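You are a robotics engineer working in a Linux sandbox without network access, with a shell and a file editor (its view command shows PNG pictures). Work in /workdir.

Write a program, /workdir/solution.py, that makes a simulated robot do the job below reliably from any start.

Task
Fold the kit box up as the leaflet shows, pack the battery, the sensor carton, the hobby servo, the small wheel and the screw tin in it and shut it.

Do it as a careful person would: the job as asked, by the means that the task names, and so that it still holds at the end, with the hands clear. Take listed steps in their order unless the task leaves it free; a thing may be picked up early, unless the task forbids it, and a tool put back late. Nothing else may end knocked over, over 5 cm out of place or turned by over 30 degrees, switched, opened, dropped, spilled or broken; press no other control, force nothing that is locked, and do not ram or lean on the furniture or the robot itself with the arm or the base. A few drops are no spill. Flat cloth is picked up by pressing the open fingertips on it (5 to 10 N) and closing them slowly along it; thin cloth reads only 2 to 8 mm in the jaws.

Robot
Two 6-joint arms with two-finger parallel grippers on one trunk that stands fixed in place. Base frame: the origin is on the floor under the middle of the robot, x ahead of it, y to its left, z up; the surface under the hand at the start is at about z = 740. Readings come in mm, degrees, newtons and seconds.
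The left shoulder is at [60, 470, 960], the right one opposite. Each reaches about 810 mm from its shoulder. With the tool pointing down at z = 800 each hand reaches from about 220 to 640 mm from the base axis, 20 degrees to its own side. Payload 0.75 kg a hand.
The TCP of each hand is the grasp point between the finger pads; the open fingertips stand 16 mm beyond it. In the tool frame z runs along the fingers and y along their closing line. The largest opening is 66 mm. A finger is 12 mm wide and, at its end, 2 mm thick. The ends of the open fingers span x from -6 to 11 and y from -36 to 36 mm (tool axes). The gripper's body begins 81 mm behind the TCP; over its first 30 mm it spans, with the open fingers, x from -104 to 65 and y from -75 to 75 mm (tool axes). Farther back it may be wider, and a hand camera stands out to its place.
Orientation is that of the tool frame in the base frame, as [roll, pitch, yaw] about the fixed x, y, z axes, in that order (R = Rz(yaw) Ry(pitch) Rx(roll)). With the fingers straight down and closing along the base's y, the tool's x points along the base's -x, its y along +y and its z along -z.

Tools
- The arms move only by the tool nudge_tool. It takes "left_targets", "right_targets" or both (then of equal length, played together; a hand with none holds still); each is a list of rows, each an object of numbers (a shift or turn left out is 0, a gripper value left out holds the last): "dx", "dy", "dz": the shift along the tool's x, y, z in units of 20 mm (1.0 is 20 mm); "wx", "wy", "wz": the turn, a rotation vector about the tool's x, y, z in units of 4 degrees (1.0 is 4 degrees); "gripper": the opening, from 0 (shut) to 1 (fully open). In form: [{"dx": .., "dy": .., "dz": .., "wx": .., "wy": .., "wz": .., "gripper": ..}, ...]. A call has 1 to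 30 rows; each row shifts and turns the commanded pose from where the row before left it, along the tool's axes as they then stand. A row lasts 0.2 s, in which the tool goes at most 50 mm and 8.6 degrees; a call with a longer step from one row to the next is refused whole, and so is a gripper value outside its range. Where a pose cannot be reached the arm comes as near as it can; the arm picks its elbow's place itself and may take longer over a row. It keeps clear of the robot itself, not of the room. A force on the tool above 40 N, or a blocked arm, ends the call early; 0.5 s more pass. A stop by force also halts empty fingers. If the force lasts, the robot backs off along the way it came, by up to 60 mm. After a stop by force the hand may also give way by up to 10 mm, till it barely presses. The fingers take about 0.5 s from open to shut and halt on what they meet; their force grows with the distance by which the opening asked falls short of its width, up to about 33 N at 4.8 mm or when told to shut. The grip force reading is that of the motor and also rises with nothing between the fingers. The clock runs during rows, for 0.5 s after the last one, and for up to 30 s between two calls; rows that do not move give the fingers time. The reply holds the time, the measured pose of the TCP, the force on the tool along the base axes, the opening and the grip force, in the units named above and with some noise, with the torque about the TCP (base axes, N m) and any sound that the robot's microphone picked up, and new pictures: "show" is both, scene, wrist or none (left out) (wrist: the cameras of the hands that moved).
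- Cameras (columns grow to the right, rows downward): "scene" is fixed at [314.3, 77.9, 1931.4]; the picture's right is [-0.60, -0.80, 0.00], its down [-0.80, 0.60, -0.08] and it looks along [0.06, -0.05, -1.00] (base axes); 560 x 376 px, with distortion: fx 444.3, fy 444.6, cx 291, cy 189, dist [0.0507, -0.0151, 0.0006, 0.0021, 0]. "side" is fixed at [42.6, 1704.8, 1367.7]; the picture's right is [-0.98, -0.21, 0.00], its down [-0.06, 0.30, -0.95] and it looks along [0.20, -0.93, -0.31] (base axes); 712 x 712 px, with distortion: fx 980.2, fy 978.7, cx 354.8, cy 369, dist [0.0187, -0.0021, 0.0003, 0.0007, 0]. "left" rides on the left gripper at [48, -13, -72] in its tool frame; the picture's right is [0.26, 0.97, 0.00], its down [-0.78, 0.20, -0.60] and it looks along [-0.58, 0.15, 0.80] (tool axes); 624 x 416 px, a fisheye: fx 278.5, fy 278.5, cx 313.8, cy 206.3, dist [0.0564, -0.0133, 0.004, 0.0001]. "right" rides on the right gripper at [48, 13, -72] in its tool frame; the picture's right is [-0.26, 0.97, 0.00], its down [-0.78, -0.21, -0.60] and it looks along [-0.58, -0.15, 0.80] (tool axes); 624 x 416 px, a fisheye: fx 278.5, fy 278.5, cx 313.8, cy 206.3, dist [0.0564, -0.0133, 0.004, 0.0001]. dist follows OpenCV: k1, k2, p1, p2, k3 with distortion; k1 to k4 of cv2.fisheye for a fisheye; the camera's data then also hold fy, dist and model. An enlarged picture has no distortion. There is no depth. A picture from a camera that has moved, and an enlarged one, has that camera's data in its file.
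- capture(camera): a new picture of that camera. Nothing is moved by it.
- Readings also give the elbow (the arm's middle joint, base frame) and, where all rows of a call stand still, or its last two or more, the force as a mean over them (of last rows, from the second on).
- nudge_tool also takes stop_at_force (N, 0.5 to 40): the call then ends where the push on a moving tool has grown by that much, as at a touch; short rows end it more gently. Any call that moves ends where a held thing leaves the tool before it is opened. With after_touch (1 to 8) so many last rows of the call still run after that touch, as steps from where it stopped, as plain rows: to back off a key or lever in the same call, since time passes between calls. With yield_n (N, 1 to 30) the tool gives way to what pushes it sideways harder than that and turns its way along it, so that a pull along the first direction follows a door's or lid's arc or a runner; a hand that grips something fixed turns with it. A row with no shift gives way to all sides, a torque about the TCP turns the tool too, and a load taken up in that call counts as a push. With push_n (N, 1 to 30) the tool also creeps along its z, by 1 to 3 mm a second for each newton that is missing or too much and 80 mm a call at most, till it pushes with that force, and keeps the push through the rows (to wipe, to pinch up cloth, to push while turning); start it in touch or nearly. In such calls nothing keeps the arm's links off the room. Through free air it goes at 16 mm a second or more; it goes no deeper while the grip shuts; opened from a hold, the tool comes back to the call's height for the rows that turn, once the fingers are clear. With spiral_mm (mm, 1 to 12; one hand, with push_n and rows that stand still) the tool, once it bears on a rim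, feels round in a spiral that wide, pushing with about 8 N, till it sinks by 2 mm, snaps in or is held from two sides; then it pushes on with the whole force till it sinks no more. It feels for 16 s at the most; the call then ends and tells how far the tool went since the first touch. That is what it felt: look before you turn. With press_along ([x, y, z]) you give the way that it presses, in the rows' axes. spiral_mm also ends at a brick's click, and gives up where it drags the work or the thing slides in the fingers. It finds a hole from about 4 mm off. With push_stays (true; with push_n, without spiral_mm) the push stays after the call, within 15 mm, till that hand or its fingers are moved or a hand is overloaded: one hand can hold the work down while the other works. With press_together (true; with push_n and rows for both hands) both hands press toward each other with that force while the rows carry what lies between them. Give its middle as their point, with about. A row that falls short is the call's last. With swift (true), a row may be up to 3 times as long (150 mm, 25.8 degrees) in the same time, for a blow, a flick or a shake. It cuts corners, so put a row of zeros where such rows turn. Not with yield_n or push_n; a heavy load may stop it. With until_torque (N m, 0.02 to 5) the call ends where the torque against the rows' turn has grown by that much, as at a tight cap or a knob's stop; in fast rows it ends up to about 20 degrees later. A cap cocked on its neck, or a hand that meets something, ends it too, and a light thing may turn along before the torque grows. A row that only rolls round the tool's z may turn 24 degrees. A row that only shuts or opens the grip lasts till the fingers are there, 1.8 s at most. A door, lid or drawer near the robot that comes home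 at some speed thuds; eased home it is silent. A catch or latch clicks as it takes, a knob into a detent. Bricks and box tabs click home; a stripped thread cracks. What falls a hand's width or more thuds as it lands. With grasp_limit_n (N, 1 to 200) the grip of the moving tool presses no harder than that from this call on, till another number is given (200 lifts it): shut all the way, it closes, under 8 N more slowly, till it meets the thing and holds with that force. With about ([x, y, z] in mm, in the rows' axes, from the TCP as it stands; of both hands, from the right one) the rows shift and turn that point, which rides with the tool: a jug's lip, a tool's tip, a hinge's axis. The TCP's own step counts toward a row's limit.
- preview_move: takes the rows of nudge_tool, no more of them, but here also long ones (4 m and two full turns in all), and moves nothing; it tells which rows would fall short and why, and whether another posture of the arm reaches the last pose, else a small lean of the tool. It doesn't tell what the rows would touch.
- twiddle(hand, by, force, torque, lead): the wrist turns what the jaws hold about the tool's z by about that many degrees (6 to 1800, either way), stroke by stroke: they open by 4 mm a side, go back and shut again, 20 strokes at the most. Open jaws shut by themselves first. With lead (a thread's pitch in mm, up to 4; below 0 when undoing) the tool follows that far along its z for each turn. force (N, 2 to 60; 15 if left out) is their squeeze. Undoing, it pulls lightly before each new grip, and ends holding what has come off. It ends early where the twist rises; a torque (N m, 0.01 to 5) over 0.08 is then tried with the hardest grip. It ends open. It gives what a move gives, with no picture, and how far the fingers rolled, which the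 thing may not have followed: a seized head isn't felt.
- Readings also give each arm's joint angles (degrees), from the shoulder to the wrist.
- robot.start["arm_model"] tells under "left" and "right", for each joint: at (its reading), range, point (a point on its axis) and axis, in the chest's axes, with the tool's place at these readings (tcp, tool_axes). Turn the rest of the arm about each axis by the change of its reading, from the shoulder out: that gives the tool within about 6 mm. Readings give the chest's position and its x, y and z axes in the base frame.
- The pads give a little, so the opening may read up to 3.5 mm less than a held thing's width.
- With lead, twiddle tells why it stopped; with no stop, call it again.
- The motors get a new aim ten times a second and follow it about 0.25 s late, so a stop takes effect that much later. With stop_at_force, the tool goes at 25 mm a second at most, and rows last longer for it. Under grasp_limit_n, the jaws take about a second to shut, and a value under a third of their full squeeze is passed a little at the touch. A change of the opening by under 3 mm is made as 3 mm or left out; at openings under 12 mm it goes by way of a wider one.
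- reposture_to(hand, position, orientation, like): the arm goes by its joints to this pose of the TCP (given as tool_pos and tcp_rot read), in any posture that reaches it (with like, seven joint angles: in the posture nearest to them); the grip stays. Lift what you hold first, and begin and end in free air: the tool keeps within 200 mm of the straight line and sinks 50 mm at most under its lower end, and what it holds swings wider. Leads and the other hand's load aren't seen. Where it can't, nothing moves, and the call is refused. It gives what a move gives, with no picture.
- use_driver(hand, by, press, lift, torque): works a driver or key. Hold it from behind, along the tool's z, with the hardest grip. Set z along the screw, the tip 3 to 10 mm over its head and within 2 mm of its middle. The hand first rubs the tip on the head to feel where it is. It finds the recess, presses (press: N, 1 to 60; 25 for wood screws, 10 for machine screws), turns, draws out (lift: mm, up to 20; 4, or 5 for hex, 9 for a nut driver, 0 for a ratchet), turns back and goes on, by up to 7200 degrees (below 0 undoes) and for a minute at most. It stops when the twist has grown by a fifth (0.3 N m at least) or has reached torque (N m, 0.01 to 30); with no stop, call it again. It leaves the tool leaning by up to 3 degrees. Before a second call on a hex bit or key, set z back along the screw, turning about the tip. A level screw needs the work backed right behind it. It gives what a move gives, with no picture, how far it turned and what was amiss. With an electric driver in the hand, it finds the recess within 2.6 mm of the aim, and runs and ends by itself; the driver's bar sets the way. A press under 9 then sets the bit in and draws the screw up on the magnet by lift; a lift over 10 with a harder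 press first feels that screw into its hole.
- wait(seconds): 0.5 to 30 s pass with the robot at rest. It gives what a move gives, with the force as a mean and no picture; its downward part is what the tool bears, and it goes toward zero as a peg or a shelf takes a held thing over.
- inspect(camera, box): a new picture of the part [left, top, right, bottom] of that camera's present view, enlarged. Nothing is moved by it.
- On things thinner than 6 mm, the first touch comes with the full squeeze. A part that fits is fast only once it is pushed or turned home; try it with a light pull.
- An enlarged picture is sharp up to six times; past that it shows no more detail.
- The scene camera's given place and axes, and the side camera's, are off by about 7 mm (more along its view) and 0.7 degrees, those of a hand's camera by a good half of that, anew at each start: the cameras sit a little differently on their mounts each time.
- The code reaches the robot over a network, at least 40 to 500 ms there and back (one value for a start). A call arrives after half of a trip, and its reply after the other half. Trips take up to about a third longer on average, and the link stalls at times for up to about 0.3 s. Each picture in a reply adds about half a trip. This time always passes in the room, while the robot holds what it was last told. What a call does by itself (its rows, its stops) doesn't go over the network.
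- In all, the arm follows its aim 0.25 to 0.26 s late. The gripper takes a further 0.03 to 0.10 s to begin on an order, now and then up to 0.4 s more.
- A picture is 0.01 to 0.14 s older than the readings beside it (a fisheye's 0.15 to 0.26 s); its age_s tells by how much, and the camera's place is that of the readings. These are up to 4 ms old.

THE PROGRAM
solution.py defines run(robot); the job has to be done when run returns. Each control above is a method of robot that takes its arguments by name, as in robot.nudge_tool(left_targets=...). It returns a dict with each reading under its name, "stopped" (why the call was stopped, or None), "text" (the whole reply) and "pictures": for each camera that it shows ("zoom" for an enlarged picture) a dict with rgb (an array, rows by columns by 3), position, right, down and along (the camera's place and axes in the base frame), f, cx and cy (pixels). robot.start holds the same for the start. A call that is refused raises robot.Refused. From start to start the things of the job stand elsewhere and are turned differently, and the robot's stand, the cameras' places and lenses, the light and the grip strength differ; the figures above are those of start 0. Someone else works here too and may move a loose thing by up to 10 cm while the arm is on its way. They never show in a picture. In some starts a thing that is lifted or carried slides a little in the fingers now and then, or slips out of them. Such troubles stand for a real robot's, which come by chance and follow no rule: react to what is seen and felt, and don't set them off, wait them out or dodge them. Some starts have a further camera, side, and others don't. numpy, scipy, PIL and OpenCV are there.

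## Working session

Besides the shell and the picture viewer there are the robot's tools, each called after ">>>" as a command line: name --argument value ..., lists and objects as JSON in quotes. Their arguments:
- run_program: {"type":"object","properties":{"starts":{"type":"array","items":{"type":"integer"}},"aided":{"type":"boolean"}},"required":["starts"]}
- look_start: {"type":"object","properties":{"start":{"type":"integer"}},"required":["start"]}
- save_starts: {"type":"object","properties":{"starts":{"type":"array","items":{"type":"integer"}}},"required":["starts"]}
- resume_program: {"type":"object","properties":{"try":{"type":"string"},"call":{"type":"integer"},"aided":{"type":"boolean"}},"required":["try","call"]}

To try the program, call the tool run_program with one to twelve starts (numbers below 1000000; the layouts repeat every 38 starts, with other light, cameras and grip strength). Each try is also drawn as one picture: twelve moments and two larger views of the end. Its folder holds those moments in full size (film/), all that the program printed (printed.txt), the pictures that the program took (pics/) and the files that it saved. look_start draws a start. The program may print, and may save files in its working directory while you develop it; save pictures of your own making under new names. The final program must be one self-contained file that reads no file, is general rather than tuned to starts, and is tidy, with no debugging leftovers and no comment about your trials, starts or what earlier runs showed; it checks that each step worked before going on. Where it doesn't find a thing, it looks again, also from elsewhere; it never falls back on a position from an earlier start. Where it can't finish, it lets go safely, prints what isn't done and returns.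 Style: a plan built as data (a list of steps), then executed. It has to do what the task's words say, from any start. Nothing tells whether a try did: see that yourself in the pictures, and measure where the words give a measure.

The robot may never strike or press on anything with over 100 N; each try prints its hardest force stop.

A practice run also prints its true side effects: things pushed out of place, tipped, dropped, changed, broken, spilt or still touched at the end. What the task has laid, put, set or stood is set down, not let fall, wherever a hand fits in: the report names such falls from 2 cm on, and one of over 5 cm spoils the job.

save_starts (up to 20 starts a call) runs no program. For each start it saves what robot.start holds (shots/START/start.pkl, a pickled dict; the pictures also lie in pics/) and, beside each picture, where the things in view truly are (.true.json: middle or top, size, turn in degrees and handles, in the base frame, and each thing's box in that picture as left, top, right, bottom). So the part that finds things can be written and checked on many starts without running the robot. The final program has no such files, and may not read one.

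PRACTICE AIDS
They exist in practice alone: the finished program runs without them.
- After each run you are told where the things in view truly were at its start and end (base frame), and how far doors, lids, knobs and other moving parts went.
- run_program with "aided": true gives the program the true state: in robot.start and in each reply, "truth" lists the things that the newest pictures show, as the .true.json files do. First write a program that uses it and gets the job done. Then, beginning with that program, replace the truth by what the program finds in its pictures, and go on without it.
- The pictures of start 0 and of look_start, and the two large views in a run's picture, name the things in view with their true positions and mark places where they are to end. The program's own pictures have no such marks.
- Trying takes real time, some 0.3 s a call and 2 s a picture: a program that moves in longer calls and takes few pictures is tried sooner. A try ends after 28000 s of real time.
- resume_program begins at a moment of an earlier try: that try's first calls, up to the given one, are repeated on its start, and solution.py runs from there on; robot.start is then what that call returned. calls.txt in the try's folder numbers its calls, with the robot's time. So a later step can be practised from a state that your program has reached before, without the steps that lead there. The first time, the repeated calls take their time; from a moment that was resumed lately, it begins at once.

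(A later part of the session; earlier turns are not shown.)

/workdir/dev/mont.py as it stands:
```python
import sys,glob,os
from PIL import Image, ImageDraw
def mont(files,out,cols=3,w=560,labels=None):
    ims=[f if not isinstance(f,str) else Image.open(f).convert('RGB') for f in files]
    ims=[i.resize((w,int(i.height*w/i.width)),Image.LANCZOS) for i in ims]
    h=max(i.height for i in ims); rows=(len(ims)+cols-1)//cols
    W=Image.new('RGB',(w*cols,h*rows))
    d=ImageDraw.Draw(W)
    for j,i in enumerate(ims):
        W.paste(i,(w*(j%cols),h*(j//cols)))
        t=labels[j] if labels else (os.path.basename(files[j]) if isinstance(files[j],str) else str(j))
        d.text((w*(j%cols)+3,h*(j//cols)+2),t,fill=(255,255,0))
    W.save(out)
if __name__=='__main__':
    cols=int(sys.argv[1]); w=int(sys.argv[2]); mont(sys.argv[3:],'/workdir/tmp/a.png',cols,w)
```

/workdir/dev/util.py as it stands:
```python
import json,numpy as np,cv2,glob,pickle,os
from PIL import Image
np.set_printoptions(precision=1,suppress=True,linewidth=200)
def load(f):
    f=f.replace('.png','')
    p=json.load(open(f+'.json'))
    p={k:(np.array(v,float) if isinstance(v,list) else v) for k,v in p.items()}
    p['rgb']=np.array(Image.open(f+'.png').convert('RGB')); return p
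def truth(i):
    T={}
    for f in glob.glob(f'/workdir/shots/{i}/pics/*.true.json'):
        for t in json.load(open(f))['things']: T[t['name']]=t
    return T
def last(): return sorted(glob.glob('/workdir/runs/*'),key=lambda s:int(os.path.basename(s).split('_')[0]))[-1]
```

View /workdir/tmp/a.png

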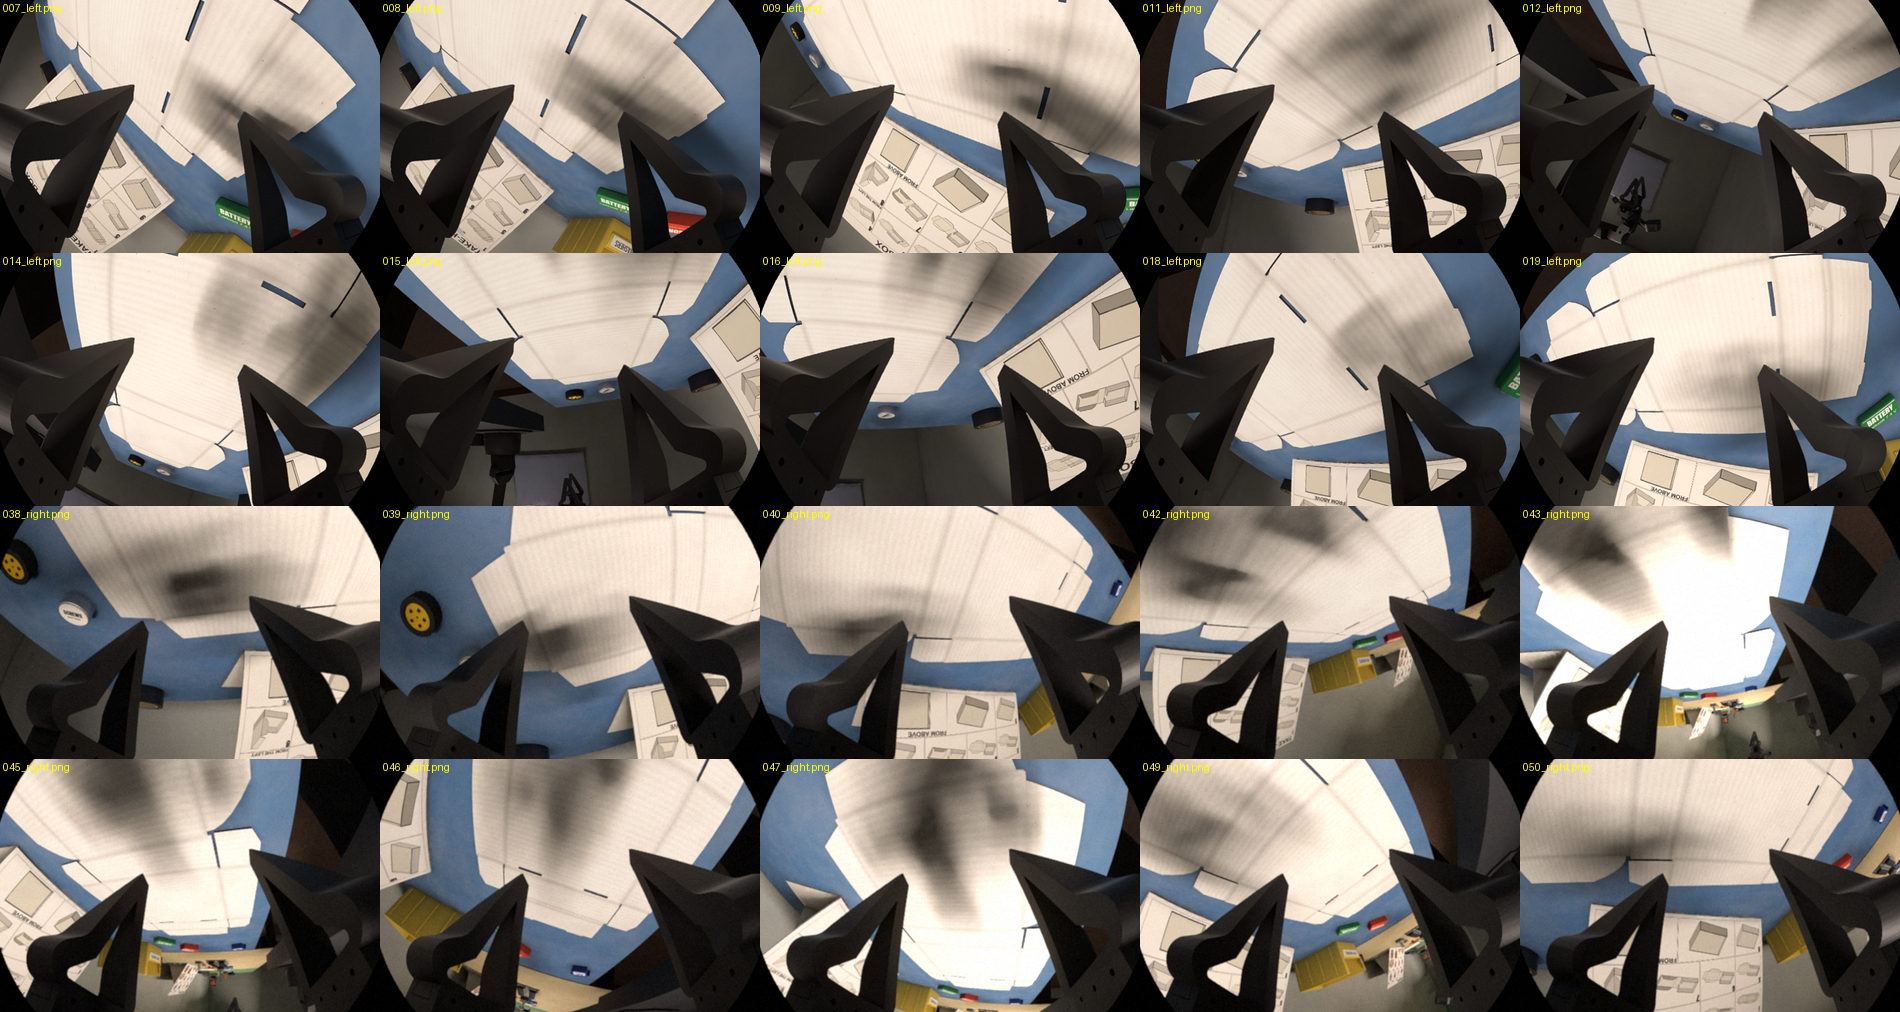

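```bash
cd /workdir; d=runs/005_start0; sed -n 6,10p $d/out.txt| cut -c1-200; python3 - <<'EOF'
import json
L=[json.loads(l) for l in open('/workdir/runs/005_start0/log.jsonl')]
for d in L[5:9]:
    print(d['n'],{k:v for k,v in d.items() if k not in('truth',) and not k.startswith('right')})
EOF
cat $d/calls.txt | head -9; sed -n 6,10p runs/005_start8/out.txt| cut -c1-200
```

```text
5 g left t 8.9 p [300.  418.2 999.2] err [ 0.  -1.8 -0.8] rot [-0.6  0.2 -0.3] F [2.3, -1.1, 0.5] w 0.0  real 1.5
6 cal left t 11.8 p [381.2 186.1 807.4] err [-0.7 -1.   4.4] rot [-0.4 -0.1  0.1] F [-0.6, 1.7, 1.3] w 65.9  real 2.2
7 cal left t 13.0 p [369.9 172.1 809.3] err [  2.2  16.9 -17.5] rot [-6.4  5.5 -1.2] F [-0.4, 0.0, -0.5] w 65.9  real 1.6
8 cal left t 15.2 p [421.8  91.  816.4] err [ 1.2 11.1 -3.3] rot [-6.8  3.9 -1.6] F [-2.8, 1.3, 1.7] w 65.9  real 2.0
9 cal left t 17.9 p [373.2  -9.6 838.8] err [ 0.6 15.5 12.5] rot [-6.8  4.1 -1.7] F [-1.7, 3.1, 0.4] w 65.9  real 2.1
5 {'stopped': None, 'clock': 8.9, 'left_tool_pos': [300.0, 418.2, 999.2], 'left_tcp_rot': [-179.4, -0.2, 179.7], 'left_force': [2.3, -1.1, 0.5], 'left_mean force': [2.1, -0.64, 0.38], 'left_ft_torque': [0.08, 0.01, 0.0], 'left_gripper_width': 0.0, 'left_gripper_force': 25.9, 'left_joint angles': [11.7, -20.2, 0.0, 122.3, 0.7, 77.9, 11.2], 'left_elbow': [13.1, 480.0, 1261.9], "left joints allow a turn about the tool's z of": [180.0, -160.0], 'chest position': [0.1, 0.0, 960.2], 'chest axes': [[1.0, 0.0, 0.0], [0.0, 1.0, 0.0], [0.0, 0.0, 1.0]], 'n': 5, 'tag': 'g', 'cmd': {'left': [[300.0, 420.0, 1000.0], [[-1.0, 0.0, 0.0], [0.0, 1.0, 0.0], [0.0, 0.0, -1.0]]], 'right': [[300.0, -420.0, 1000.0], [[-1.0, 0.0, 0.0], [0.0, 1.0, 0.0], [0.0, 0.0, -1.0]]]}}
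6 {'stopped': None, 'clock': 11.8, 'left_tool_pos': [381.2, 186.1, 807.4], 'left_tcp_rot': [-145.8, 11.8, -172.0], 'left_force': [-0.6, 1.7, 1.3], 'left_mean force': [-1.42, 1.48, 0.92], 'left_ft_torque': [-0.07, 0.01, -0.06], 'left_gripper_width': 65.9, 'left_gripper_force': 0.0, 'left_joint angles': [33.1, 20.5, 0.0, 126.3, 84.8, 18.3, -42.0], 'left_elbow': [195.0, 382.1, 1220.1], "left joints allow a turn about the tool's z of": [130.0, -220.0], 'chest position': [0.1, 0.0, 960.2], 'chest axes': [[1.0, 0.0, 0.0], [0.0, 1.0, 0.0], [0.0, 0.0, 1.0]], 'n': 6, 'tag': 'cal', 'cmd': {'left': [[381.8914599520411, 187.12056104474317, 802.974365144767], [[-0.9699319409659127, 0.0, 0.24337631333820678], [-0.13235973122292588, 0.8391837154958782, -0.5274955859503733], [-0.20423743889084545, -0.5438480409512686, -0.8139510899979036]]], 'right': [[300.0, -420.0, 1000.0], [[-1.0, 0.0, 0.0], [0.0, 1.0, 0.0], [0.0, 0.0, -1.0]]]}}
7 {'stopped': None, 'clock': 13.0, 'left_tool_pos': [369.9, 172.1, 809.3], 'left_tcp_rot': [-155.6, 16.6, -171.8], 'left_force': [-0.4, 0.0, -0.5], 'left_ft_torque': [0.01, 0.07, 0.01], 'left_gripper_width': 65.9, 'left_gripper_force': 0.1, 'left_joint angles': [42.2, 18.9, 0.0, 124.4, 26.0, 8.4, 21.9], 'left_elbow': [173.9, 367.1, 1224.0], 'left hand out of reach, approached as far as the arm can': "row 2 (row 2: the arm can't take that pose from this posture; short by 4.0 mm and 2.0 degrees)", "left joints allow a turn about the tool's z of": [200.0, -160.0], 'chest position': [0.1, 0.0, 960.2], 'chest axes': [[1.0, 0.0, 0.0], [0.0, 1.0, 0.0], [0.0, 0.0, 1.0]], 'n': 7, 'tag': 'cal', 'cmd': {'left': [[367.7322318356121, 155.20267439331485, 826.8279222732245], [[-0.9132937618283494, 0.0, 0.40730149104247354], [-0.11897293986659707, 0.9563876515046956, -0.26677349873784684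], [-0.3895381164724721, -0.2921004280197701, -0.8734628760089039]]], 'right': [[300.0, -420.0, 1000.0], [[-1.0, 0.0, 0.0], [0.0, 1.0, 0.0], [0.0, 0.0, -1.0]]]}}
8 {'stopped': None, 'clock': 15.2, 'left_tool_pos': [421.8, 91.0, 816.4], 'left_tcp_rot': [-153.9, 23.5, 159.1], 'left_force': [-2.8, 1.3, 1.7], 'left_mean force': [-2.13, 1.53, 0.81], 'left_ft_torque': [0.0, -0.06, 0.06], 'left_gripper_width': 65.9, 'left_gripper_force': 0.0, 'left_joint angles': [39.7, 31.1, 0.0, 102.2, 48.1, 23.9, -27.5], 'left_elbow': [218.2, 338.1, 1185.9], "left joints allow a turn about the tool's z of": [140.0, -200.0], 'chest position': [0.1, 0.0, 960.2], 'chest axes': [[1.0, 0.0, 0.0], [0.0, 1.0, 0.0], [0.0, 0.0, 1.0]], 'n': 8, 'tag': 'cal', 'cmd': {'left': [[420.56209738796906, 79.91726143701234, 819.6758544849183], [[-0.8388620324497029, 0.4843172202477925, 0.2484900816648518], [0.35117639310998494, 0.8302951370865349, -0.43276451593529913], [-0.41591541380022795, -0.27576587080692866, -0.8665838407571893]]], 'right': [[300.0, -420.0, 1000.0], [[-1.0, 0.0, 0.0], [0.0, 1.0, 0.0], [0.0, 0.0, -1.0]]]}}
1 2.4 s nudge_tool
2 4.0 s nudge_tool
3 5.6 s nudge_tool
4 7.3 s nudge_tool
5 8.9 s nudge_tool
6 11.8 s nudge_tool
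7 13.0 s nudge_tool
8 15.2 s nudge_tool
9 17.9 s nudge_tool
5 g left t 9.6 p [299.8 419.4 998.3] err [-0.2 -0.6 -1.7] rot [-0.6  0.3 -0.1] F [1.5, -1.0, 1.0] w 0.0  real 1.6
6 cal left t 12.6 p [378.9 186.3 806.3] err [-3.  -0.8  3.3] rot [-0.5  0.1 -0.1] F [-1.1, 1.5, 0.7] w 66.0  real 2.2
7 cal left t 13.9 p [369.9 171.9 809.5] err [  2.2  16.7 -17.3] rot [-6.5  5.2 -1.2] F [0.0, -0.4, -0.3] w 66.0  real 1.8
8 cal left t 16.3 p [421.8  90.9 817.6] err [ 1.2 11.  -2.1] rot [-7.3  4.1 -1.7] F [-2.1, 1.8, 1.2] w 66.0  real 2.2
9 cal left t 19.1 p [372.7 -10.1 839.2] err [ 0.1 15.  12.9] rot [-7.2  4.2 -1.5] F [-2.1, 3.5, 0.0] w 66.0  real 2.6
```

```bash
cd /workdir; python3 dev/mont.py 6 330 $(for i in $(seq 9 37); do echo shots/$i/pics/000_scene.png; done)
cat > dev/vis0.py <<'EOF'
import numpy as np, cv2
from scipy.spatial.transform import Rotation as Rot
from scipy.optimize import least_squares
def rotv(w): return Rot.from_rotvec(w,degrees=True).as_matrix()
def Rz(a): return rotv([0,0,a])
class Cam:
    def __init__(s,pic):
        s.p=np.array(pic['position'],float); A=np.array([pic['right'],pic['down'],pic['along']],float).T
        u,_,v=np.linalg.svd(A); s.R=u@v
        s.f=np.array([pic['f'],pic.get('fy',pic['f'])]); s.c=np.array([pic['cx'],pic['cy']]); s.model=pic.get('model'); s.k=pic.get('dist'); s.rgb=pic['rgb']
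    def pix(s,Q):
        if s.model=='fisheye':
            r=np.hypot(Q[...,0],Q[...,1])+1e-9; t=np.arctan2(r,Q[...,2]); t2=t*t; k=s.k
            m=Q[...,:2]*(t*(1+t2*(k[0]+t2*(k[1]+t2*(k[2]+t2*k[3]))))/r)[...,None]
        else:
            m=Q[...,:2]/np.maximum(Q[...,2:],1e-6)
            if s.model:
                k=s.k; x,y=m[...,0],m[...,1]; r2=x*x+y*y; g=1+r2*(k[0]+r2*(k[1]+r2*k[4]))
                m=np.stack([x*g+2*k[2]*x*y+k[3]*(r2+2*x*x),y*g+k[2]*(r2+2*y*y)+2*k[3]*x*y],-1)
        return m*s.f+s.c
    def project(s,P): return s.pix((P-s.p)@s.R)
    def ray(s,uv):
        uv=np.array(uv,float).reshape(-1,2); m=(uv-s.c)/s.f
        if s.model=='fisheye':
            d=np.linalg.norm(m,axis=1)+1e-9; t=d.copy(); k=s.k
            for _ in range(8): t2=t*t; t=d/(1+t2*(k[0]+t2*(k[1]+t2*(k[2]+t2*k[3]))))
            return np.c_[m*(np.sin(t)/d)[:,None],np.cos(t)]
        q=np.c_[m,np.ones(len(m))]
        for _ in range(6): q[:,:2]+=(uv-s.pix(q))/s.f
        return q/np.linalg.norm(q,axis=1)[:,None]
HALF=[(33,-206.4),(35.7,-209.4),(65.7,-209.4),(68.5,-206.4),(84.9,-206.4),(88.3,-149.7),(92.3,-149.7),(94.5,-152.4),(131.5,-152.4),(141.6,-132),(141.6,-93.5),(143.3,-93.5),(143.3,93.5),(141.6,93.5),(141.6,132),(131.5,152.4),(94.5,152.4),(87,155.8),(95,157.6),(103,162.8),(113,173.4),(122.3,187.5),(131,204.8),(131.4,307.4),(87.5,325),(87,331.8),(81.6,331.8),(69.7,375.8)]
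OUT=np.array(HALF+[(-x,y) for x,y in HALF[::-1]])
SLOTS=[np.array([(s*50.1-18.5,-92),(s*50.1-18.5,-87.2),(s*50.1+18.5,-87.2),(s*50.1+18.5,-92)]) for s in (1,-1)]
def samples(step=5):
    P=[];N=[]
    for poly in [OUT]+SLOTS:
        for a,b in zip(poly,np.roll(poly,-1,0)):
            L=np.linalg.norm(b-a)
            if L<9: continue
            t=(b-a)/L
            for s in np.linspace(3,L-3,max(1,int(L/step))): P.append(np.r_[a+s*t,2.8]); N.append([t[1],-t[0],0])
    return np.array(P),np.array(N)
SP,SN=samples()
def samp(im,uv): return cv2.remap(im,uv[...,0].astype('f4').reshape(len(uv),-1),uv[...,1].astype('f4').reshape(len(uv),-1),cv2.INTER_LINEAR,borderValue=0).reshape(uv.shape[:-1]+im.shape[2:])
def moved(cam,x,piv):
    D=rotv(x[3:]); return piv+D@(cam.p-piv)+x[:3],D@cam.R
def fit(cam,P,N,piv,radii=(30,20,12,6,3,2),x0=np.zeros(6)):
    im=cv2.GaussianBlur(cam.rgb.astype('f4'),(0,0),.7); H,W=im.shape[:2]
    blue=((im[...,2]-im[...,0])/(im[...,2]+im[...,0]+20)).astype('f4'); red=im[...,0].copy(); lum=im.max(2)
    x=x0.copy()
    def pr(x,P):
        p,R=moved(cam,x,piv); return cam.pix((P-p)@R)
    for rad in radii:
        u=pr(x,P); T=np.cross(N,[0,0,1.]); t=pr(x,P+T*.5)-u; n=np.c_[t[:,1],-t[:,0]]; n/=np.linalg.norm(n,axis=1)[:,None]+1e-9
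        n*=np.sign(((pr(x,P+N*.5)-u)*n).sum(1))[:,None]
        s=np.arange(-rad-4,rad+4.1,.5); uv=u[:,None]+s[None,:,None]*n[:,None]
        r=samp(red,uv); bl=samp(blue,uv)
        i=np.arange(8,len(s)-8); g=r[:,i-2]-r[:,i+2]
        ok=(bl[:,i-6]<.06)&(np.maximum(bl[:,i+5],bl[:,i+8])>.1)&(r[:,i-6]>70)&(g>15)&(g>=r[:,i-3]-r[:,i+1])&(g>=r[:,i-1]-r[:,i+3])
        sc=np.where(ok,np.log(np.maximum(g,1))-np.abs(s[i])/rad,-9); j=sc.argmax(1); k=np.arange(len(u)); good=(sc[k,j]>-9)&(u>3).all(1)&(u<[W-4,H-4]).all(1)
        ii=i[j]; gm=r[k,ii-3]-r[k,ii+1]; gp=r[k,ii-1]-r[k,ii+3]; g0=g[k,j]
        off=s[ii]+.25*(gp-gm)/np.maximum(2*g0-gp-gm,1e-3)
        tgt=(u+off[:,None]*n)[good]; ng=n[good]; Pg=P[good]
        f=lambda x:np.r_[((pr(x,Pg)-tgt)*ng).sum(1)/max(.4,rad/5),x[:3]/15,x[3:]/4]
        o=least_squares(f,x,loss='cauchy',x_scale=[1,1,1,.3,.3,.3]); x=o.x
    res=((pr(x,Pg)-tgt)*ng).sum(1)
    cov=np.linalg.inv(o.jac.T@o.jac)
    return x,res,tgt,pr(x,P),np.sqrt(np.diag(cov))
EOF
cat > tmp/cal.py <<'EOF'
import sys; sys.path.insert(0,'dev')
from util import *; from vis0 import *; from mont import mont
run,st=sys.argv[1],int(sys.argv[2])
T=truth(st)
G={'kit box':(0,0),'kit box back wall':(0,123.1),'kit box lid':(0,241),'kit box inner wall':(0,-182.6),'kit box wall top':(0,-153),'kit box front wall':(0,-123.1),'kit box right back ear':(118.1,122.5),'kit box right front ear':(118.1,-122.5),'kit box right lid wing':(108,244.7),'kit box lid flap':(0,354.5),'kit box right side':(118.3,0)}
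A=np.array([G[n] for n in G if n in T]);B=np.array([T[n]['centre'][:2] for n in G if n in T])
o=least_squares(lambda x:(A@Rz(x[2])[:2,:2].T+x[:2]-B).ravel(),[*B[0],T['kit box']['yaw']]).x; print(o)
Rb=Rz(o[2]); cb=np.r_[o[:2],740]; P=SP@Rb.T+cb; N=SN@Rb.T
L=[json.loads(l) for l in open(run+'/log.jsonl')]
ims=[];D=[]
for h in ('left','right'):
    fs=sorted(glob.glob(run+f'/pics/*_{h}.png'))[-18:]
    ls=[d for d in L if d['tag']=='cal']; ls=ls[:18] if h=='left' else ls[18:]
    x=np.zeros(6)
    for f,d in zip(fs,ls):
        cam=Cam(load(f)); piv=np.array(d[h+'_tool_pos'])
        best=None
        for x0 in (np.zeros(6),x):
            r=fit(cam,P,N,piv,x0=x0)
            if best is None or (abs(r[1])<.7).sum()>(abs(best[1])<.7).sum(): best=r
        x,res,tgt,u,sd=best
        print(h,os.path.basename(f),'q',np.array(d[h+'_joint angles'])[[0,1,3,4,5,6]].round(),'x',x,(abs(res)<.7).sum(),len(res),'sd %.2f %.2f'%(sd[:3].max(),sd[3:].max()))
        D.append(dict(h=h,d=d,x=x,sd=sd,n=(abs(res)<.7).sum(),cam=(cam.p,cam.R),true=moved(cam,x,piv)))
        im=cam.rgb.copy()
        for a in u: cv2.circle(im,(int(a[0]+.5),int(a[1]+.5)),1,(255,0,0),-1)
        ims.append(Image.fromarray(im))
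mont(ims[::3],'tmp/b.png',4,480)
pickle.dump(D,open(f'tmp/cal{st}.pkl','wb'))
EOF
python3 tmp/cal.py runs/005_start0 0;
```

```text
[410.1  47.6 178.5]
left 007_left.png q [ 33.  20. 126.  85.  18. -42.] x [ 4.6  6.5 -3.8 -0.6  0.5  3.6] 167 167 sd 0.09 0.04
left 008_left.png q [ 42.  19. 124.  26.   8.  22.] x [ 3.1  4.6 -3.2 -2.5  1.1  4.7] 163 165 sd 0.10 0.04
left 009_left.png q [ 40.  31. 102.  48.  24. -28.] x [ 5.1  4.8 -2.5 -1.4  0.6  3.5] 122 123 sd 0.33 0.07
left 011_left.png q [58. 42. 70. -6. 53.  1.] x [ 0.5  3.1 -5.2 -1.9  1.6  2.2] 152 156 sd 0.37 0.09
left 012_left.png q [ 38.  44.  75.  51.  56. -84.] x [ 6.2  0.5 -1.1 -1.3  0.8  3.1] 158 158 sd 0.31 0.05
left 014_left.png q [ 41.  46.  67.  15.  72. -57.] x [ 1.2  0.1 -3.5 -1.8  0.7  2.6] 179 180 sd 0.26 0.06
left 015_left.png q [ 49.  39.  79.  33.  43. -91.] x [ 6.3  0.5 -1.9 -1.4  0.9  3. ] 152 152 sd 0.37 0.08
left 016_left.png q [ 54.  47.  61.  -5.  45. -31.] x [ 2.2  3.2 -4.2 -2.   1.3  2.1] 119 120 sd 0.55 0.11
left 018_left.png q [ 34.  32.  92.  18.  58. -38.] x [ 1.3  0.3 -2.6 -1.8  0.4  3.1] 196 196 sd 0.26 0.07
left 019_left.png q [45. 35. 78. 12. 68.  8.] x [-1.1  0.3 -3.2 -2.1  1.1  2.6] 206 207 sd 0.14 0.04
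left 020_left.png q [ 34.  28. 116.  76.  19. -32.] x [ 4.2  6.3 -3.1 -0.9  0.4  3.8] 134 134 sd 0.30 0.07
left 022_left.png q [ 34.   9. 130.  64.  30. -18.] x [ 5.4  2.5 -2.3 -1.2  0.6  3.7] 196 196 sd 0.23 0.06
left 023_left.png q [52. 40. 73. 32. 52. 63.] x [ 1.  -1.1 -1.1 -2.1  1.2  2.8] 145 146 sd 0.51 0.16
left 024_left.png q [46. 37. 84. 43. 52. 77.] x [ 2.3 -2.8  0.6 -1.8  0.7  3.4] 90 94 sd 0.44 0.12
left 026_left.png q [ 50.  22. 100.  17.  45. 128.] x [ 1.  -4.3 -1.8 -1.9  0.4  3.1] 134 134 sd 0.46 0.14
left 027_left.png q [ 38.  17. 116.  50.  47.  89.] x [ 4.9 -4.1  0.7 -1.2  0.1  3.8] 99 99 sd 0.72 0.23
left 028_left.png q [ 48.  49.  51.  13.  78. 103.] x [-4.5 -3.1 -2.7 -2.3  0.4  2.2] 135 137 sd 0.37 0.09
left 030_left.png q [ 48.  19. 125.  12.  18.  38.] x [ 2.3  1.5 -2.5 -1.7  0.5  3.5] 154 154 sd 0.17 0.05
right 038_right.png q [ 43.  23. 107. -20.  43.  56.] x [-3.6 -5.  -3.9 -2.1 -1.   0.5] 69 69 sd 1.32 0.42
right 039_right.png q [ 32.  15. 115.  13.  46.  23.] x [-6.5 -3.3 -5.4 -2.1  0.5  0.9] 73 73 sd 0.46 0.18
right 040_right.png q [38. 27. 91. 23. 53. -4.] x [-6.  -4.5 -6.8 -2.5  0.8  0.7] 154 157 sd 0.38 0.07
right 042_right.png q [ 50.  26. 115.  84.   8. -86.] x [-5.3  4.1 -7.5  0.4  1.   2.2] 153 153 sd 0.22 0.05
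right 043_right.png q [  26.   15.  130.   47.   32. -104.] x [-1.3 -1.  -6.5 -0.7  1.7  1.7] 210 218 sd 0.14 0.04
right 045_right.png q [ 48.  16. 121.  20.  22. -58.] x [ 1.2 -4.2 -7.5 -1.7  0.9  1.2] 181 184 sd 0.20 0.06
right 046_right.png q [ 58.  50.  51.  -3.  66. -60.] x [ 6.8 -7.4 -4.8 -2.4 -0.6 -0.6] 122 122 sd 0.42 0.08
right 047_right.png q [ 40.  16. 125. -10.  24. -41.] x [ 4.  -6.6 -4.1 -2.   0.4  0.6] 213 214 sd 0.15 0.05
right 049_right.png q [ 47.  24.  96.  28.  45. -31.] x [-2.6 -6.3 -9.3 -2.1  0.7  1.1] 151 153 sd 0.36 0.10
right 050_right.png q [46. 31. 85. 15. 44.  8.] x [-5.9 -3.8 -8.4 -2.5  0.4  0.3] 137 138 sd 0.39 0.08
right 051_right.png q [59. 30. 98. -8. 48. 64.] x [-1.7 -4.6 -2.9 -2.3 -0.7  0.2] 132 136 sd 0.23 0.05
right 053_right.png q [ 40.  20. 109.  -2.  26.  44.] x [-6.2  0.  -7.7 -2.1  0.4  0.6] 135 135 sd 0.39 0.11
right 054_right.png q [ 38.  29. 106.  37.  14.  39.] x [-11.1   7.9  -6.9  -1.1   0.9   1.8] 89 89 sd 0.84 0.32
right 055_right.png q [34. 29. 95.  8. 57. 89.] x [-6.2  1.8 -3.  -2.4  0.1  0.8] 96 98 sd 0.39 0.12
right 057_right.png q [ 60.  50.  55.   6.  52. 148.] x [-0.2  3.3 -5.2 -2.6 -0.2 -0. ] 133 137 sd 0.21 0.06
right 058_right.png q [ 46.  28.  88.  10.  69. 132.] x [ 1.4  3.1 -3.4 -3.1  0.4  0.3] 115 119 sd 0.57 0.15
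right 060_right.png q [ 42.  26.  97.  -0.  42. 104.] x [-3.6  3.9 -5.1 -2.5  0.2  0.2] 125 129 sd 0.42 0.12
right 061_right.png q [ 19.  12. 135.  78.  26. -46.] x [-8.4  8.9 -5.5  0.6  1.   2.2] 152 154 sd 0.26 0.08
```

View /workdir/tmp/a.png

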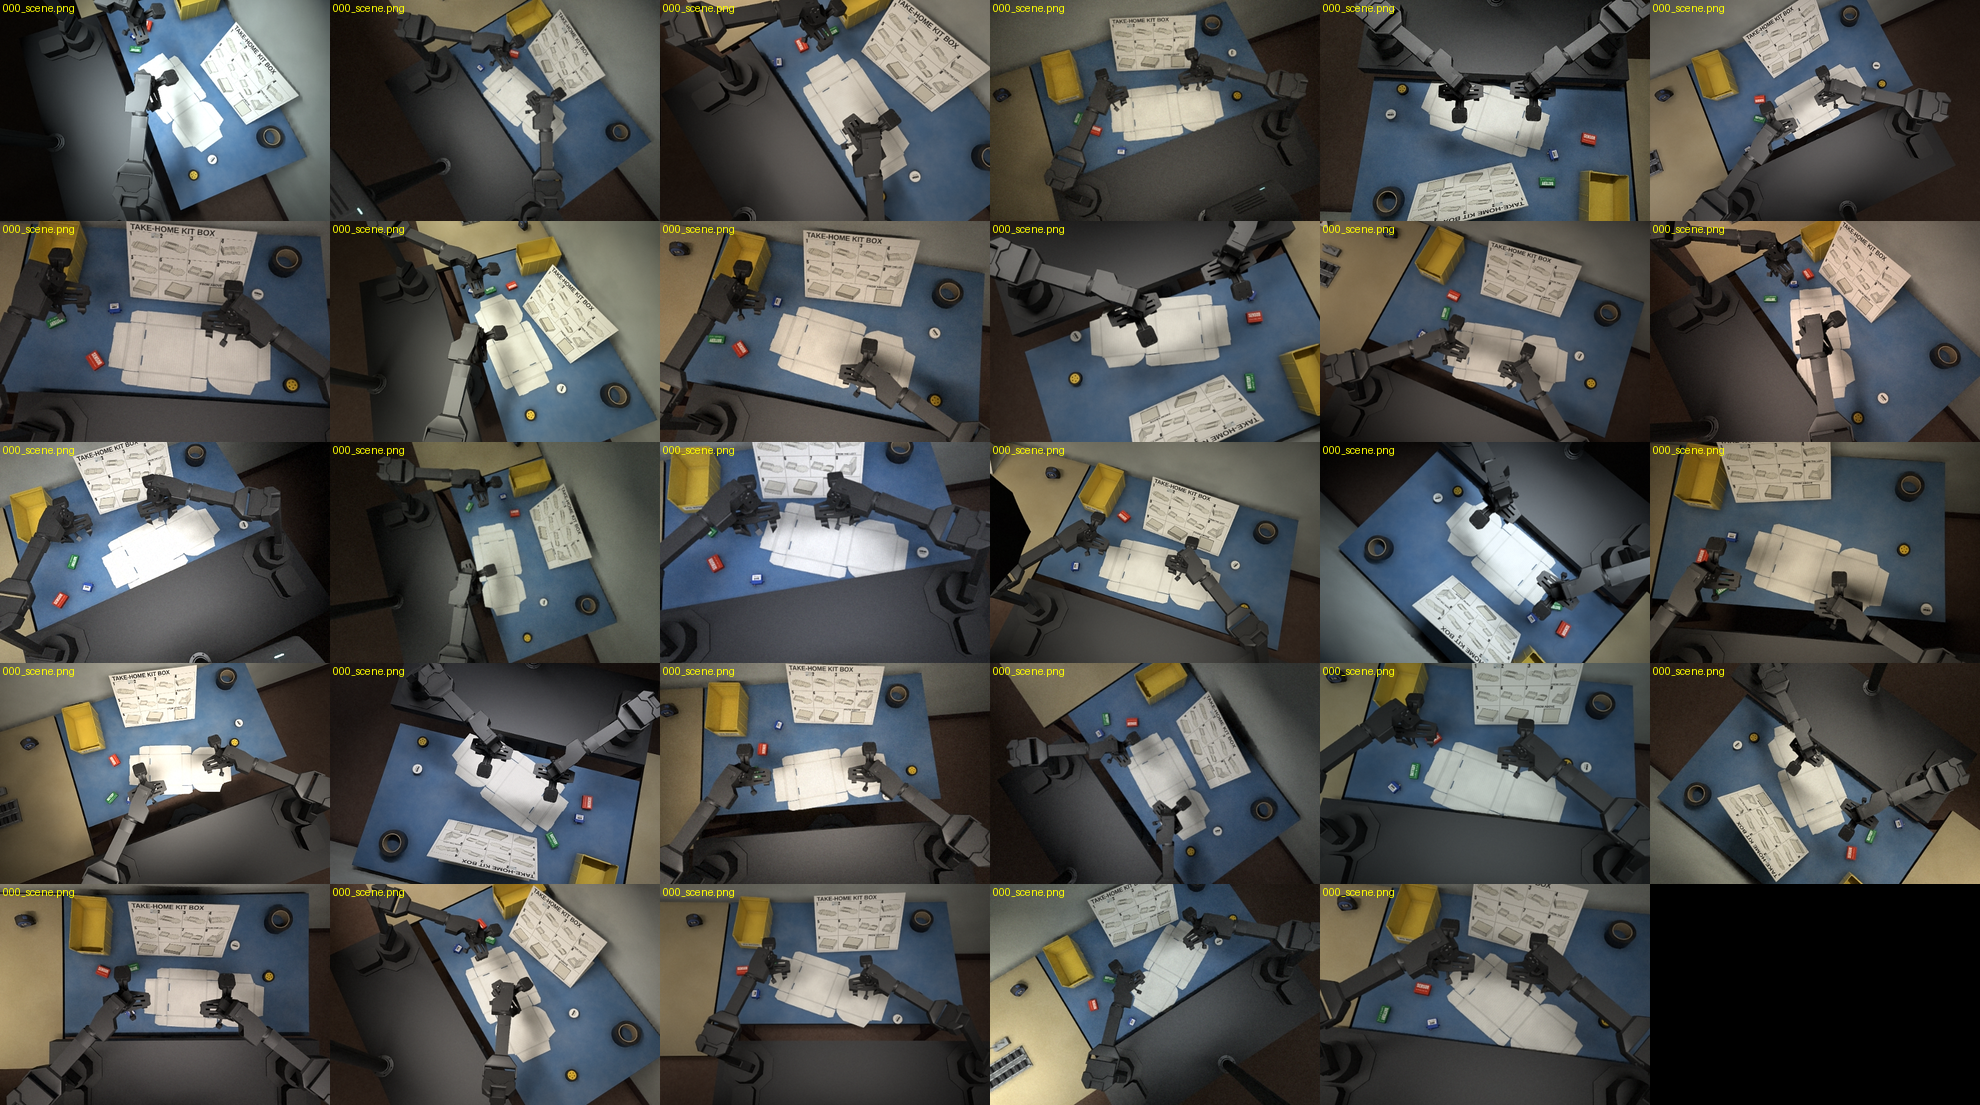

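```bash
cd /workdir; python3 tmp/cal.py runs/005_start8 8 | awk '{print $(NF-4),$(NF-3)}' | tr '\n' ' '; cat > tmp/kin.py <<'EOF'
import sys; sys.path.insert(0,'dev')
from util import *; from vis0 import *
np.set_printoptions(precision=2)
J=[0,1,3,4,5,6]
class Kin:
    def __init__(s,m):
        s.q0=np.array(m['at'])[J]; s.pt=np.array(m['point'])[J]+[0,0,960]; a=np.array(m['axis'])[J]; s.ax=a/np.linalg.norm(a,axis=1)[:,None]
        s.p=np.array(m['tcp'])+[0,0,960]; u,_,v=np.linalg.svd(np.array(m['tool_axes']).T); s.R=u@v
    def fk(s,q):
        R=np.eye(3);t=np.zeros(3);P=[];A=[]
        for i in range(6):
            p=R@s.pt[i]+t;a=R@s.ax[i];P.append(p);A.append(a)
            D=rotv(a*(q[i]-s.q0[i]));R=D@R;t=D@(t-p)+p
        return R@s.p+t,R@s.R,np.array(P),np.array(A)
    def grav(s,q):
        p,R,P,A=s.fk(q)
        C=[(P[1]+P[2])/2,(P[2]+P[3])/2,(P[3]+P[4])/2,(P[4]+P[5])/2,p+R@[-15,0,-100]];M=[.8,.35,.4,.12,.65]
        return np.array([sum(np.cross(C[k]-P[i],[0,0,-9.81*M[k]])@A[i] for k in range(max(0,i-1),5))/1000 for i in range(6)])
for st in (0,8):
  D=pickle.load(open(f'tmp/cal{st}.pkl','rb')); S=pickle.load(open(f'shots/{st}/start.pkl','rb'))
  for h in('left','right'):
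    K=Kin(S['arm_model'][h]); E=[e for e in D if e['h']==h and e['n']>60]
    for e in E:
        e['q']=np.array(e['d'][h+'_joint angles'])[J]; e['g']=K.grav(e['q']); e['f']=K.fk(e['q'])
        e['p']=np.array(e['d'][h+'_tool_pos']); e['R']=Rot.from_euler('xyz',e['d'][h+'_tcp_rot'],degrees=True).as_matrix()
    print(st,h,'fk err',np.max([np.abs(e['f'][0]-e['p']) for e in E],0),'cam in tool',np.mean([e['R'].T@(e['cam'][0]-e['p']) for e in E],0))
    def res(x,mode):
        out=[]
        for e in E:
            dq=x[:6].copy()
            if mode>=1: dq[1:5]+=x[12:16]*e['g'][1:5]
            if mode>=2: dq[3:6]+=x[16:19]*np.tanh(e['g'][3:6]/.03)
            p1,R1,_,_=K.fk(e['q']+dq);p0,R0,_,_=e['f']
            Dm=R1@R0.T; p=e['p']+p1-p0; R=Dm@e['R']
            if mode>=3: p=p+x[19:22]+np.cross(np.radians([x[22],x[23],0]),p-K.pt[0]); R=rotv([x[22],x[23],0])@R
            cl=e['R'].T@(e['cam'][0]-e['p']); Rl=e['R'].T@e['cam'][1]
            Rc=R@rotv(x[9:12])@Rl; tipc=-Rl.T@cl
            tip=p+R@x[6:9]; tipm=e['true'][0]+e['true'][1]@tipc
            out.append(np.r_[tip-tipm,Rot.from_matrix(Rc@e['true'][1].T).as_rotvec(degrees=True)*3])
        return np.array(out)
    for mode in range(4):
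        o=least_squares(lambda x:np.r_[res(x,mode).ravel(),x*.03],np.zeros(24))
        r=res(o.x,mode); print(' mode',mode,'rms',r.std(0),'\n    dq',o.x[:6],'mount',o.x[6:12],'sag',o.x[12:16],'bl',o.x[16:19],'base',o.x[19:])
EOF
python3 tmp/kin.py
```

```text
[390.8  44.  177. ] [390.8 151 154 142 142 104 104 148 159 153 153 168 168 143 143 99 99 165 165 175 181 114 115 157 157 127 129 96 99 117 117 96 96 124 124 111 111 66 66 78 78 129 129 152 152 188 188 154 155 111 111 190 191 144 145 115 116 132 135 129 129 66 66 98 98 95 95 124 126 134 136 143 143 0 left fk err [0.54 0.48 0.65] cam in tool [ 48.77 -12.77 -72.23]
 mode 0 rms [1.28 0.69 0.76 0.67 0.88 0.88] 
    dq [-0.75 -0.4   0.8   2.35 -1.26  2.91] mount [2.32 1.09 4.11 0.29 0.09 2.27] sag [0. 0. 0. 0.] bl [0. 0. 0.] base [0. 0. 0. 0. 0.]
 mode 1 rms [0.89 0.42 0.43 0.63 0.99 0.88] 
    dq [-0.72 -0.75 -0.12  2.44 -1.47 -0.38] mount [ 2.28  1.41  5.2   0.24  0.15 -1.08] sag [0.01 0.38 0.9  0.62] bl [0. 0. 0.] base [0. 0. 0. 0. 0.]
 mode 2 rms [0.88 0.37 0.44 0.63 0.91 0.81] 
    dq [-0.72 -0.71 -0.28  2.5  -1.52 -1.48] mount [ 2.33  1.47  5.25  0.22  0.16 -2.1 ] sag [-0.    0.44  0.25  1.43] bl [ 0.2  -0.18  0.19] base [0. 0. 0. 0. 0.]
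 mode 3 rms [0.65 0.33 0.32 0.56 0.58 0.71] 
    dq [-0.72  2.82 -0.97  2.69 -1.32  4.26] mount [2.08 1.68 4.13 0.21 0.27 3.57] sag [-0.05  0.18  0.06  0.79] bl [ 0.3  -0.05  0.09] base [-3.39  2.83  1.71 -1.23 -1.65]
0 right fk err [0.51 0.39 0.63] cam in tool [ 48.07  13.07 -71.99]
 mode 0 rms [1.11 0.87 0.62 0.37 0.75 0.48] 
    dq [ 0.42  1.01 -1.33 -2.24  2.    2.8 ] mount [ 6.52 -2.    1.62  0.   -0.08 -1.44] sag [0. 0. 0. 0.] bl [0. 0. 0.] base [0. 0. 0. 0. 0.]
 mode 1 rms [1.1  0.81 0.59 0.48 0.74 0.4 ] 
    dq [ 0.43  1.21 -1.25 -2.27  2.    2.21] mount [ 6.62 -2.    1.24  0.01 -0.06 -0.86] sag [-0.02 -0.05 -0.99 -0.02] bl [0. 0. 0.] base [0. 0. 0. 0. 0.]
 mode 2 rms [1.09 0.8  0.6  0.48 0.75 0.41] 
    dq [ 0.43  1.22 -1.25 -2.25  2.    2.26] mount [ 6.59 -2.01  1.21  0.01 -0.07 -0.91] sag [-0.02 -0.05 -1.67 -0.01] bl [ 0.1  -0.   -0.02] base [0. 0. 0. 0. 0.]
 mode 3 rms [0.85 0.64 0.43 0.39 0.66 0.42] 
    dq [ 0.57 -0.41 -0.27 -2.16  1.83  2.29] mount [ 6.16 -2.08  0.67 -0.05 -0.12 -0.85] sag [ 0.01  0.11 -1.15 -0.08] bl [ 0.08  0.02 -0.06] base [ 5.08  3.56 -3.08 -0.2   0.11]
8 left fk err [0.62 0.54 0.67] cam in tool [ 47.99 -12.9  -72.1 ]
 mode 0 rms [0.72 0.62 0.58 0.91 0.85 0.92] 
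    dq [-0.9   0.59 -0.8   0.99  2.09 -0.76] mount [-3.05  0.85 -0.89 -0.62  0.25  0.63] sag [0. 0. 0. 0.] bl [0. 0. 0.] base [0. 0. 0. 0. 0.]
 mode 1 rms [0.7  0.7  0.41 0.88 0.81 0.88] 
    dq [-0.9   1.27 -1.13  1.04  2.14 -2.19] mount [-2.93  0.84 -1.55 -0.6   0.23 -0.76] sag [-0.08  0.07  0.15 -0.35] bl [0. 0. 0.] base [0. 0. 0. 0. 0.]
 mode 2 rms [0.74 0.74 0.42 0.85 0.75 0.74] 
    dq [-0.9   1.26 -1.16  1.08  2.14 -4.22] mount [-2.83  0.98 -1.51 -0.61  0.26 -2.71] sag [-0.07  0.08 -0.59 -0.42] bl [0.23 0.01 0.23] base [0. 0. 0. 0. 0.]
 mode 3 rms [0.62 0.32 0.37 0.61 0.61 0.71] 
    dq [-0.26  2.43 -0.53  1.15  1.51 -2.72] mount [-2.34  0.81  1.48 -0.7   0.2  -1.75] sag [-0.05  0.16  0.28  0.46] bl [ 0.34 -0.    0.09] base [ 7.16  1.94  1.9  -1.55 -1.21]
8 right fk err [0.65 0.51 0.59] cam in tool [ 48.65  12.7  -72.43]
 mode 0 rms [1.19 0.86 0.57 0.58 1.12 0.51] 
    dq [-1.2  -0.25  0.19  3.25  0.01  8.95] mount [  3.32  -2.43  -8.07   0.01  -0.52 -10.58] sag [0. 0. 0. 0.] bl [0. 0. 0.] base [0. 0. 0. 0. 0.]
 mode 1 rms [1.14 0.83 0.59 0.56 1.09 0.48] 
    dq [-1.2  -0.22 -0.34  3.21 -0.08  9.96] mount [  3.38  -2.39  -7.91   0.    -0.47 -11.58] sag [-0.02  0.2  -0.53 -0.03] bl [0. 0. 0.] base [0. 0. 0. 0. 0.]
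 mode 2 rms [1.14 0.83 0.59 0.57 1.07 0.49] 
    dq [-1.2  -0.2  -0.35  3.23 -0.08  9.3 ] mount [  3.39  -2.35  -7.96   0.01  -0.47 -10.91] sag [-0.02  0.21 -1.08  0.02] bl [ 0.08 -0.01 -0.07] base [0. 0. 0. 0. 0.]
 mode 3 rms [1.08 0.85 0.56 0.57 1.06 0.49] 
    dq [-1.19 -0.84 -0.07  3.27  0.12 10.19] mount [  3.25  -2.44  -9.79   0.03  -0.4  -11.79] sag [ 0.01  0.15 -1.36 -0.39] bl [ 0.07  0.04 -0.03] base [ 0.54  0.62 -3.82 -0.14  0.02]
```

```bash
cd /workdir
python3 - <<'EOF'
import sys; sys.path.insert(0,'dev')
from util import *; from vis0 import *; from mont import mont
ims=[]
for f in ['005_start0/pics/019_left','005_start0/pics/047_right','005_start8/pics/019_left','005_start8/pics/047_right']:
    f=glob.glob('runs/'+f[:-8].rsplit('/',1)[0]+'/*'+f.split('_')[-1]+'.png'); f=sorted(f)[-9]
    p=load(f); im=Image.fromarray((255*(p['rgb']/255.)**.5).astype('u1')); ims.append(im.resize((1248,832),Image.BICUBIC).crop((150,200,1100,700)))
mont(ims,'tmp/a.png',2,950)
EOF
```

```text
(no output)
```

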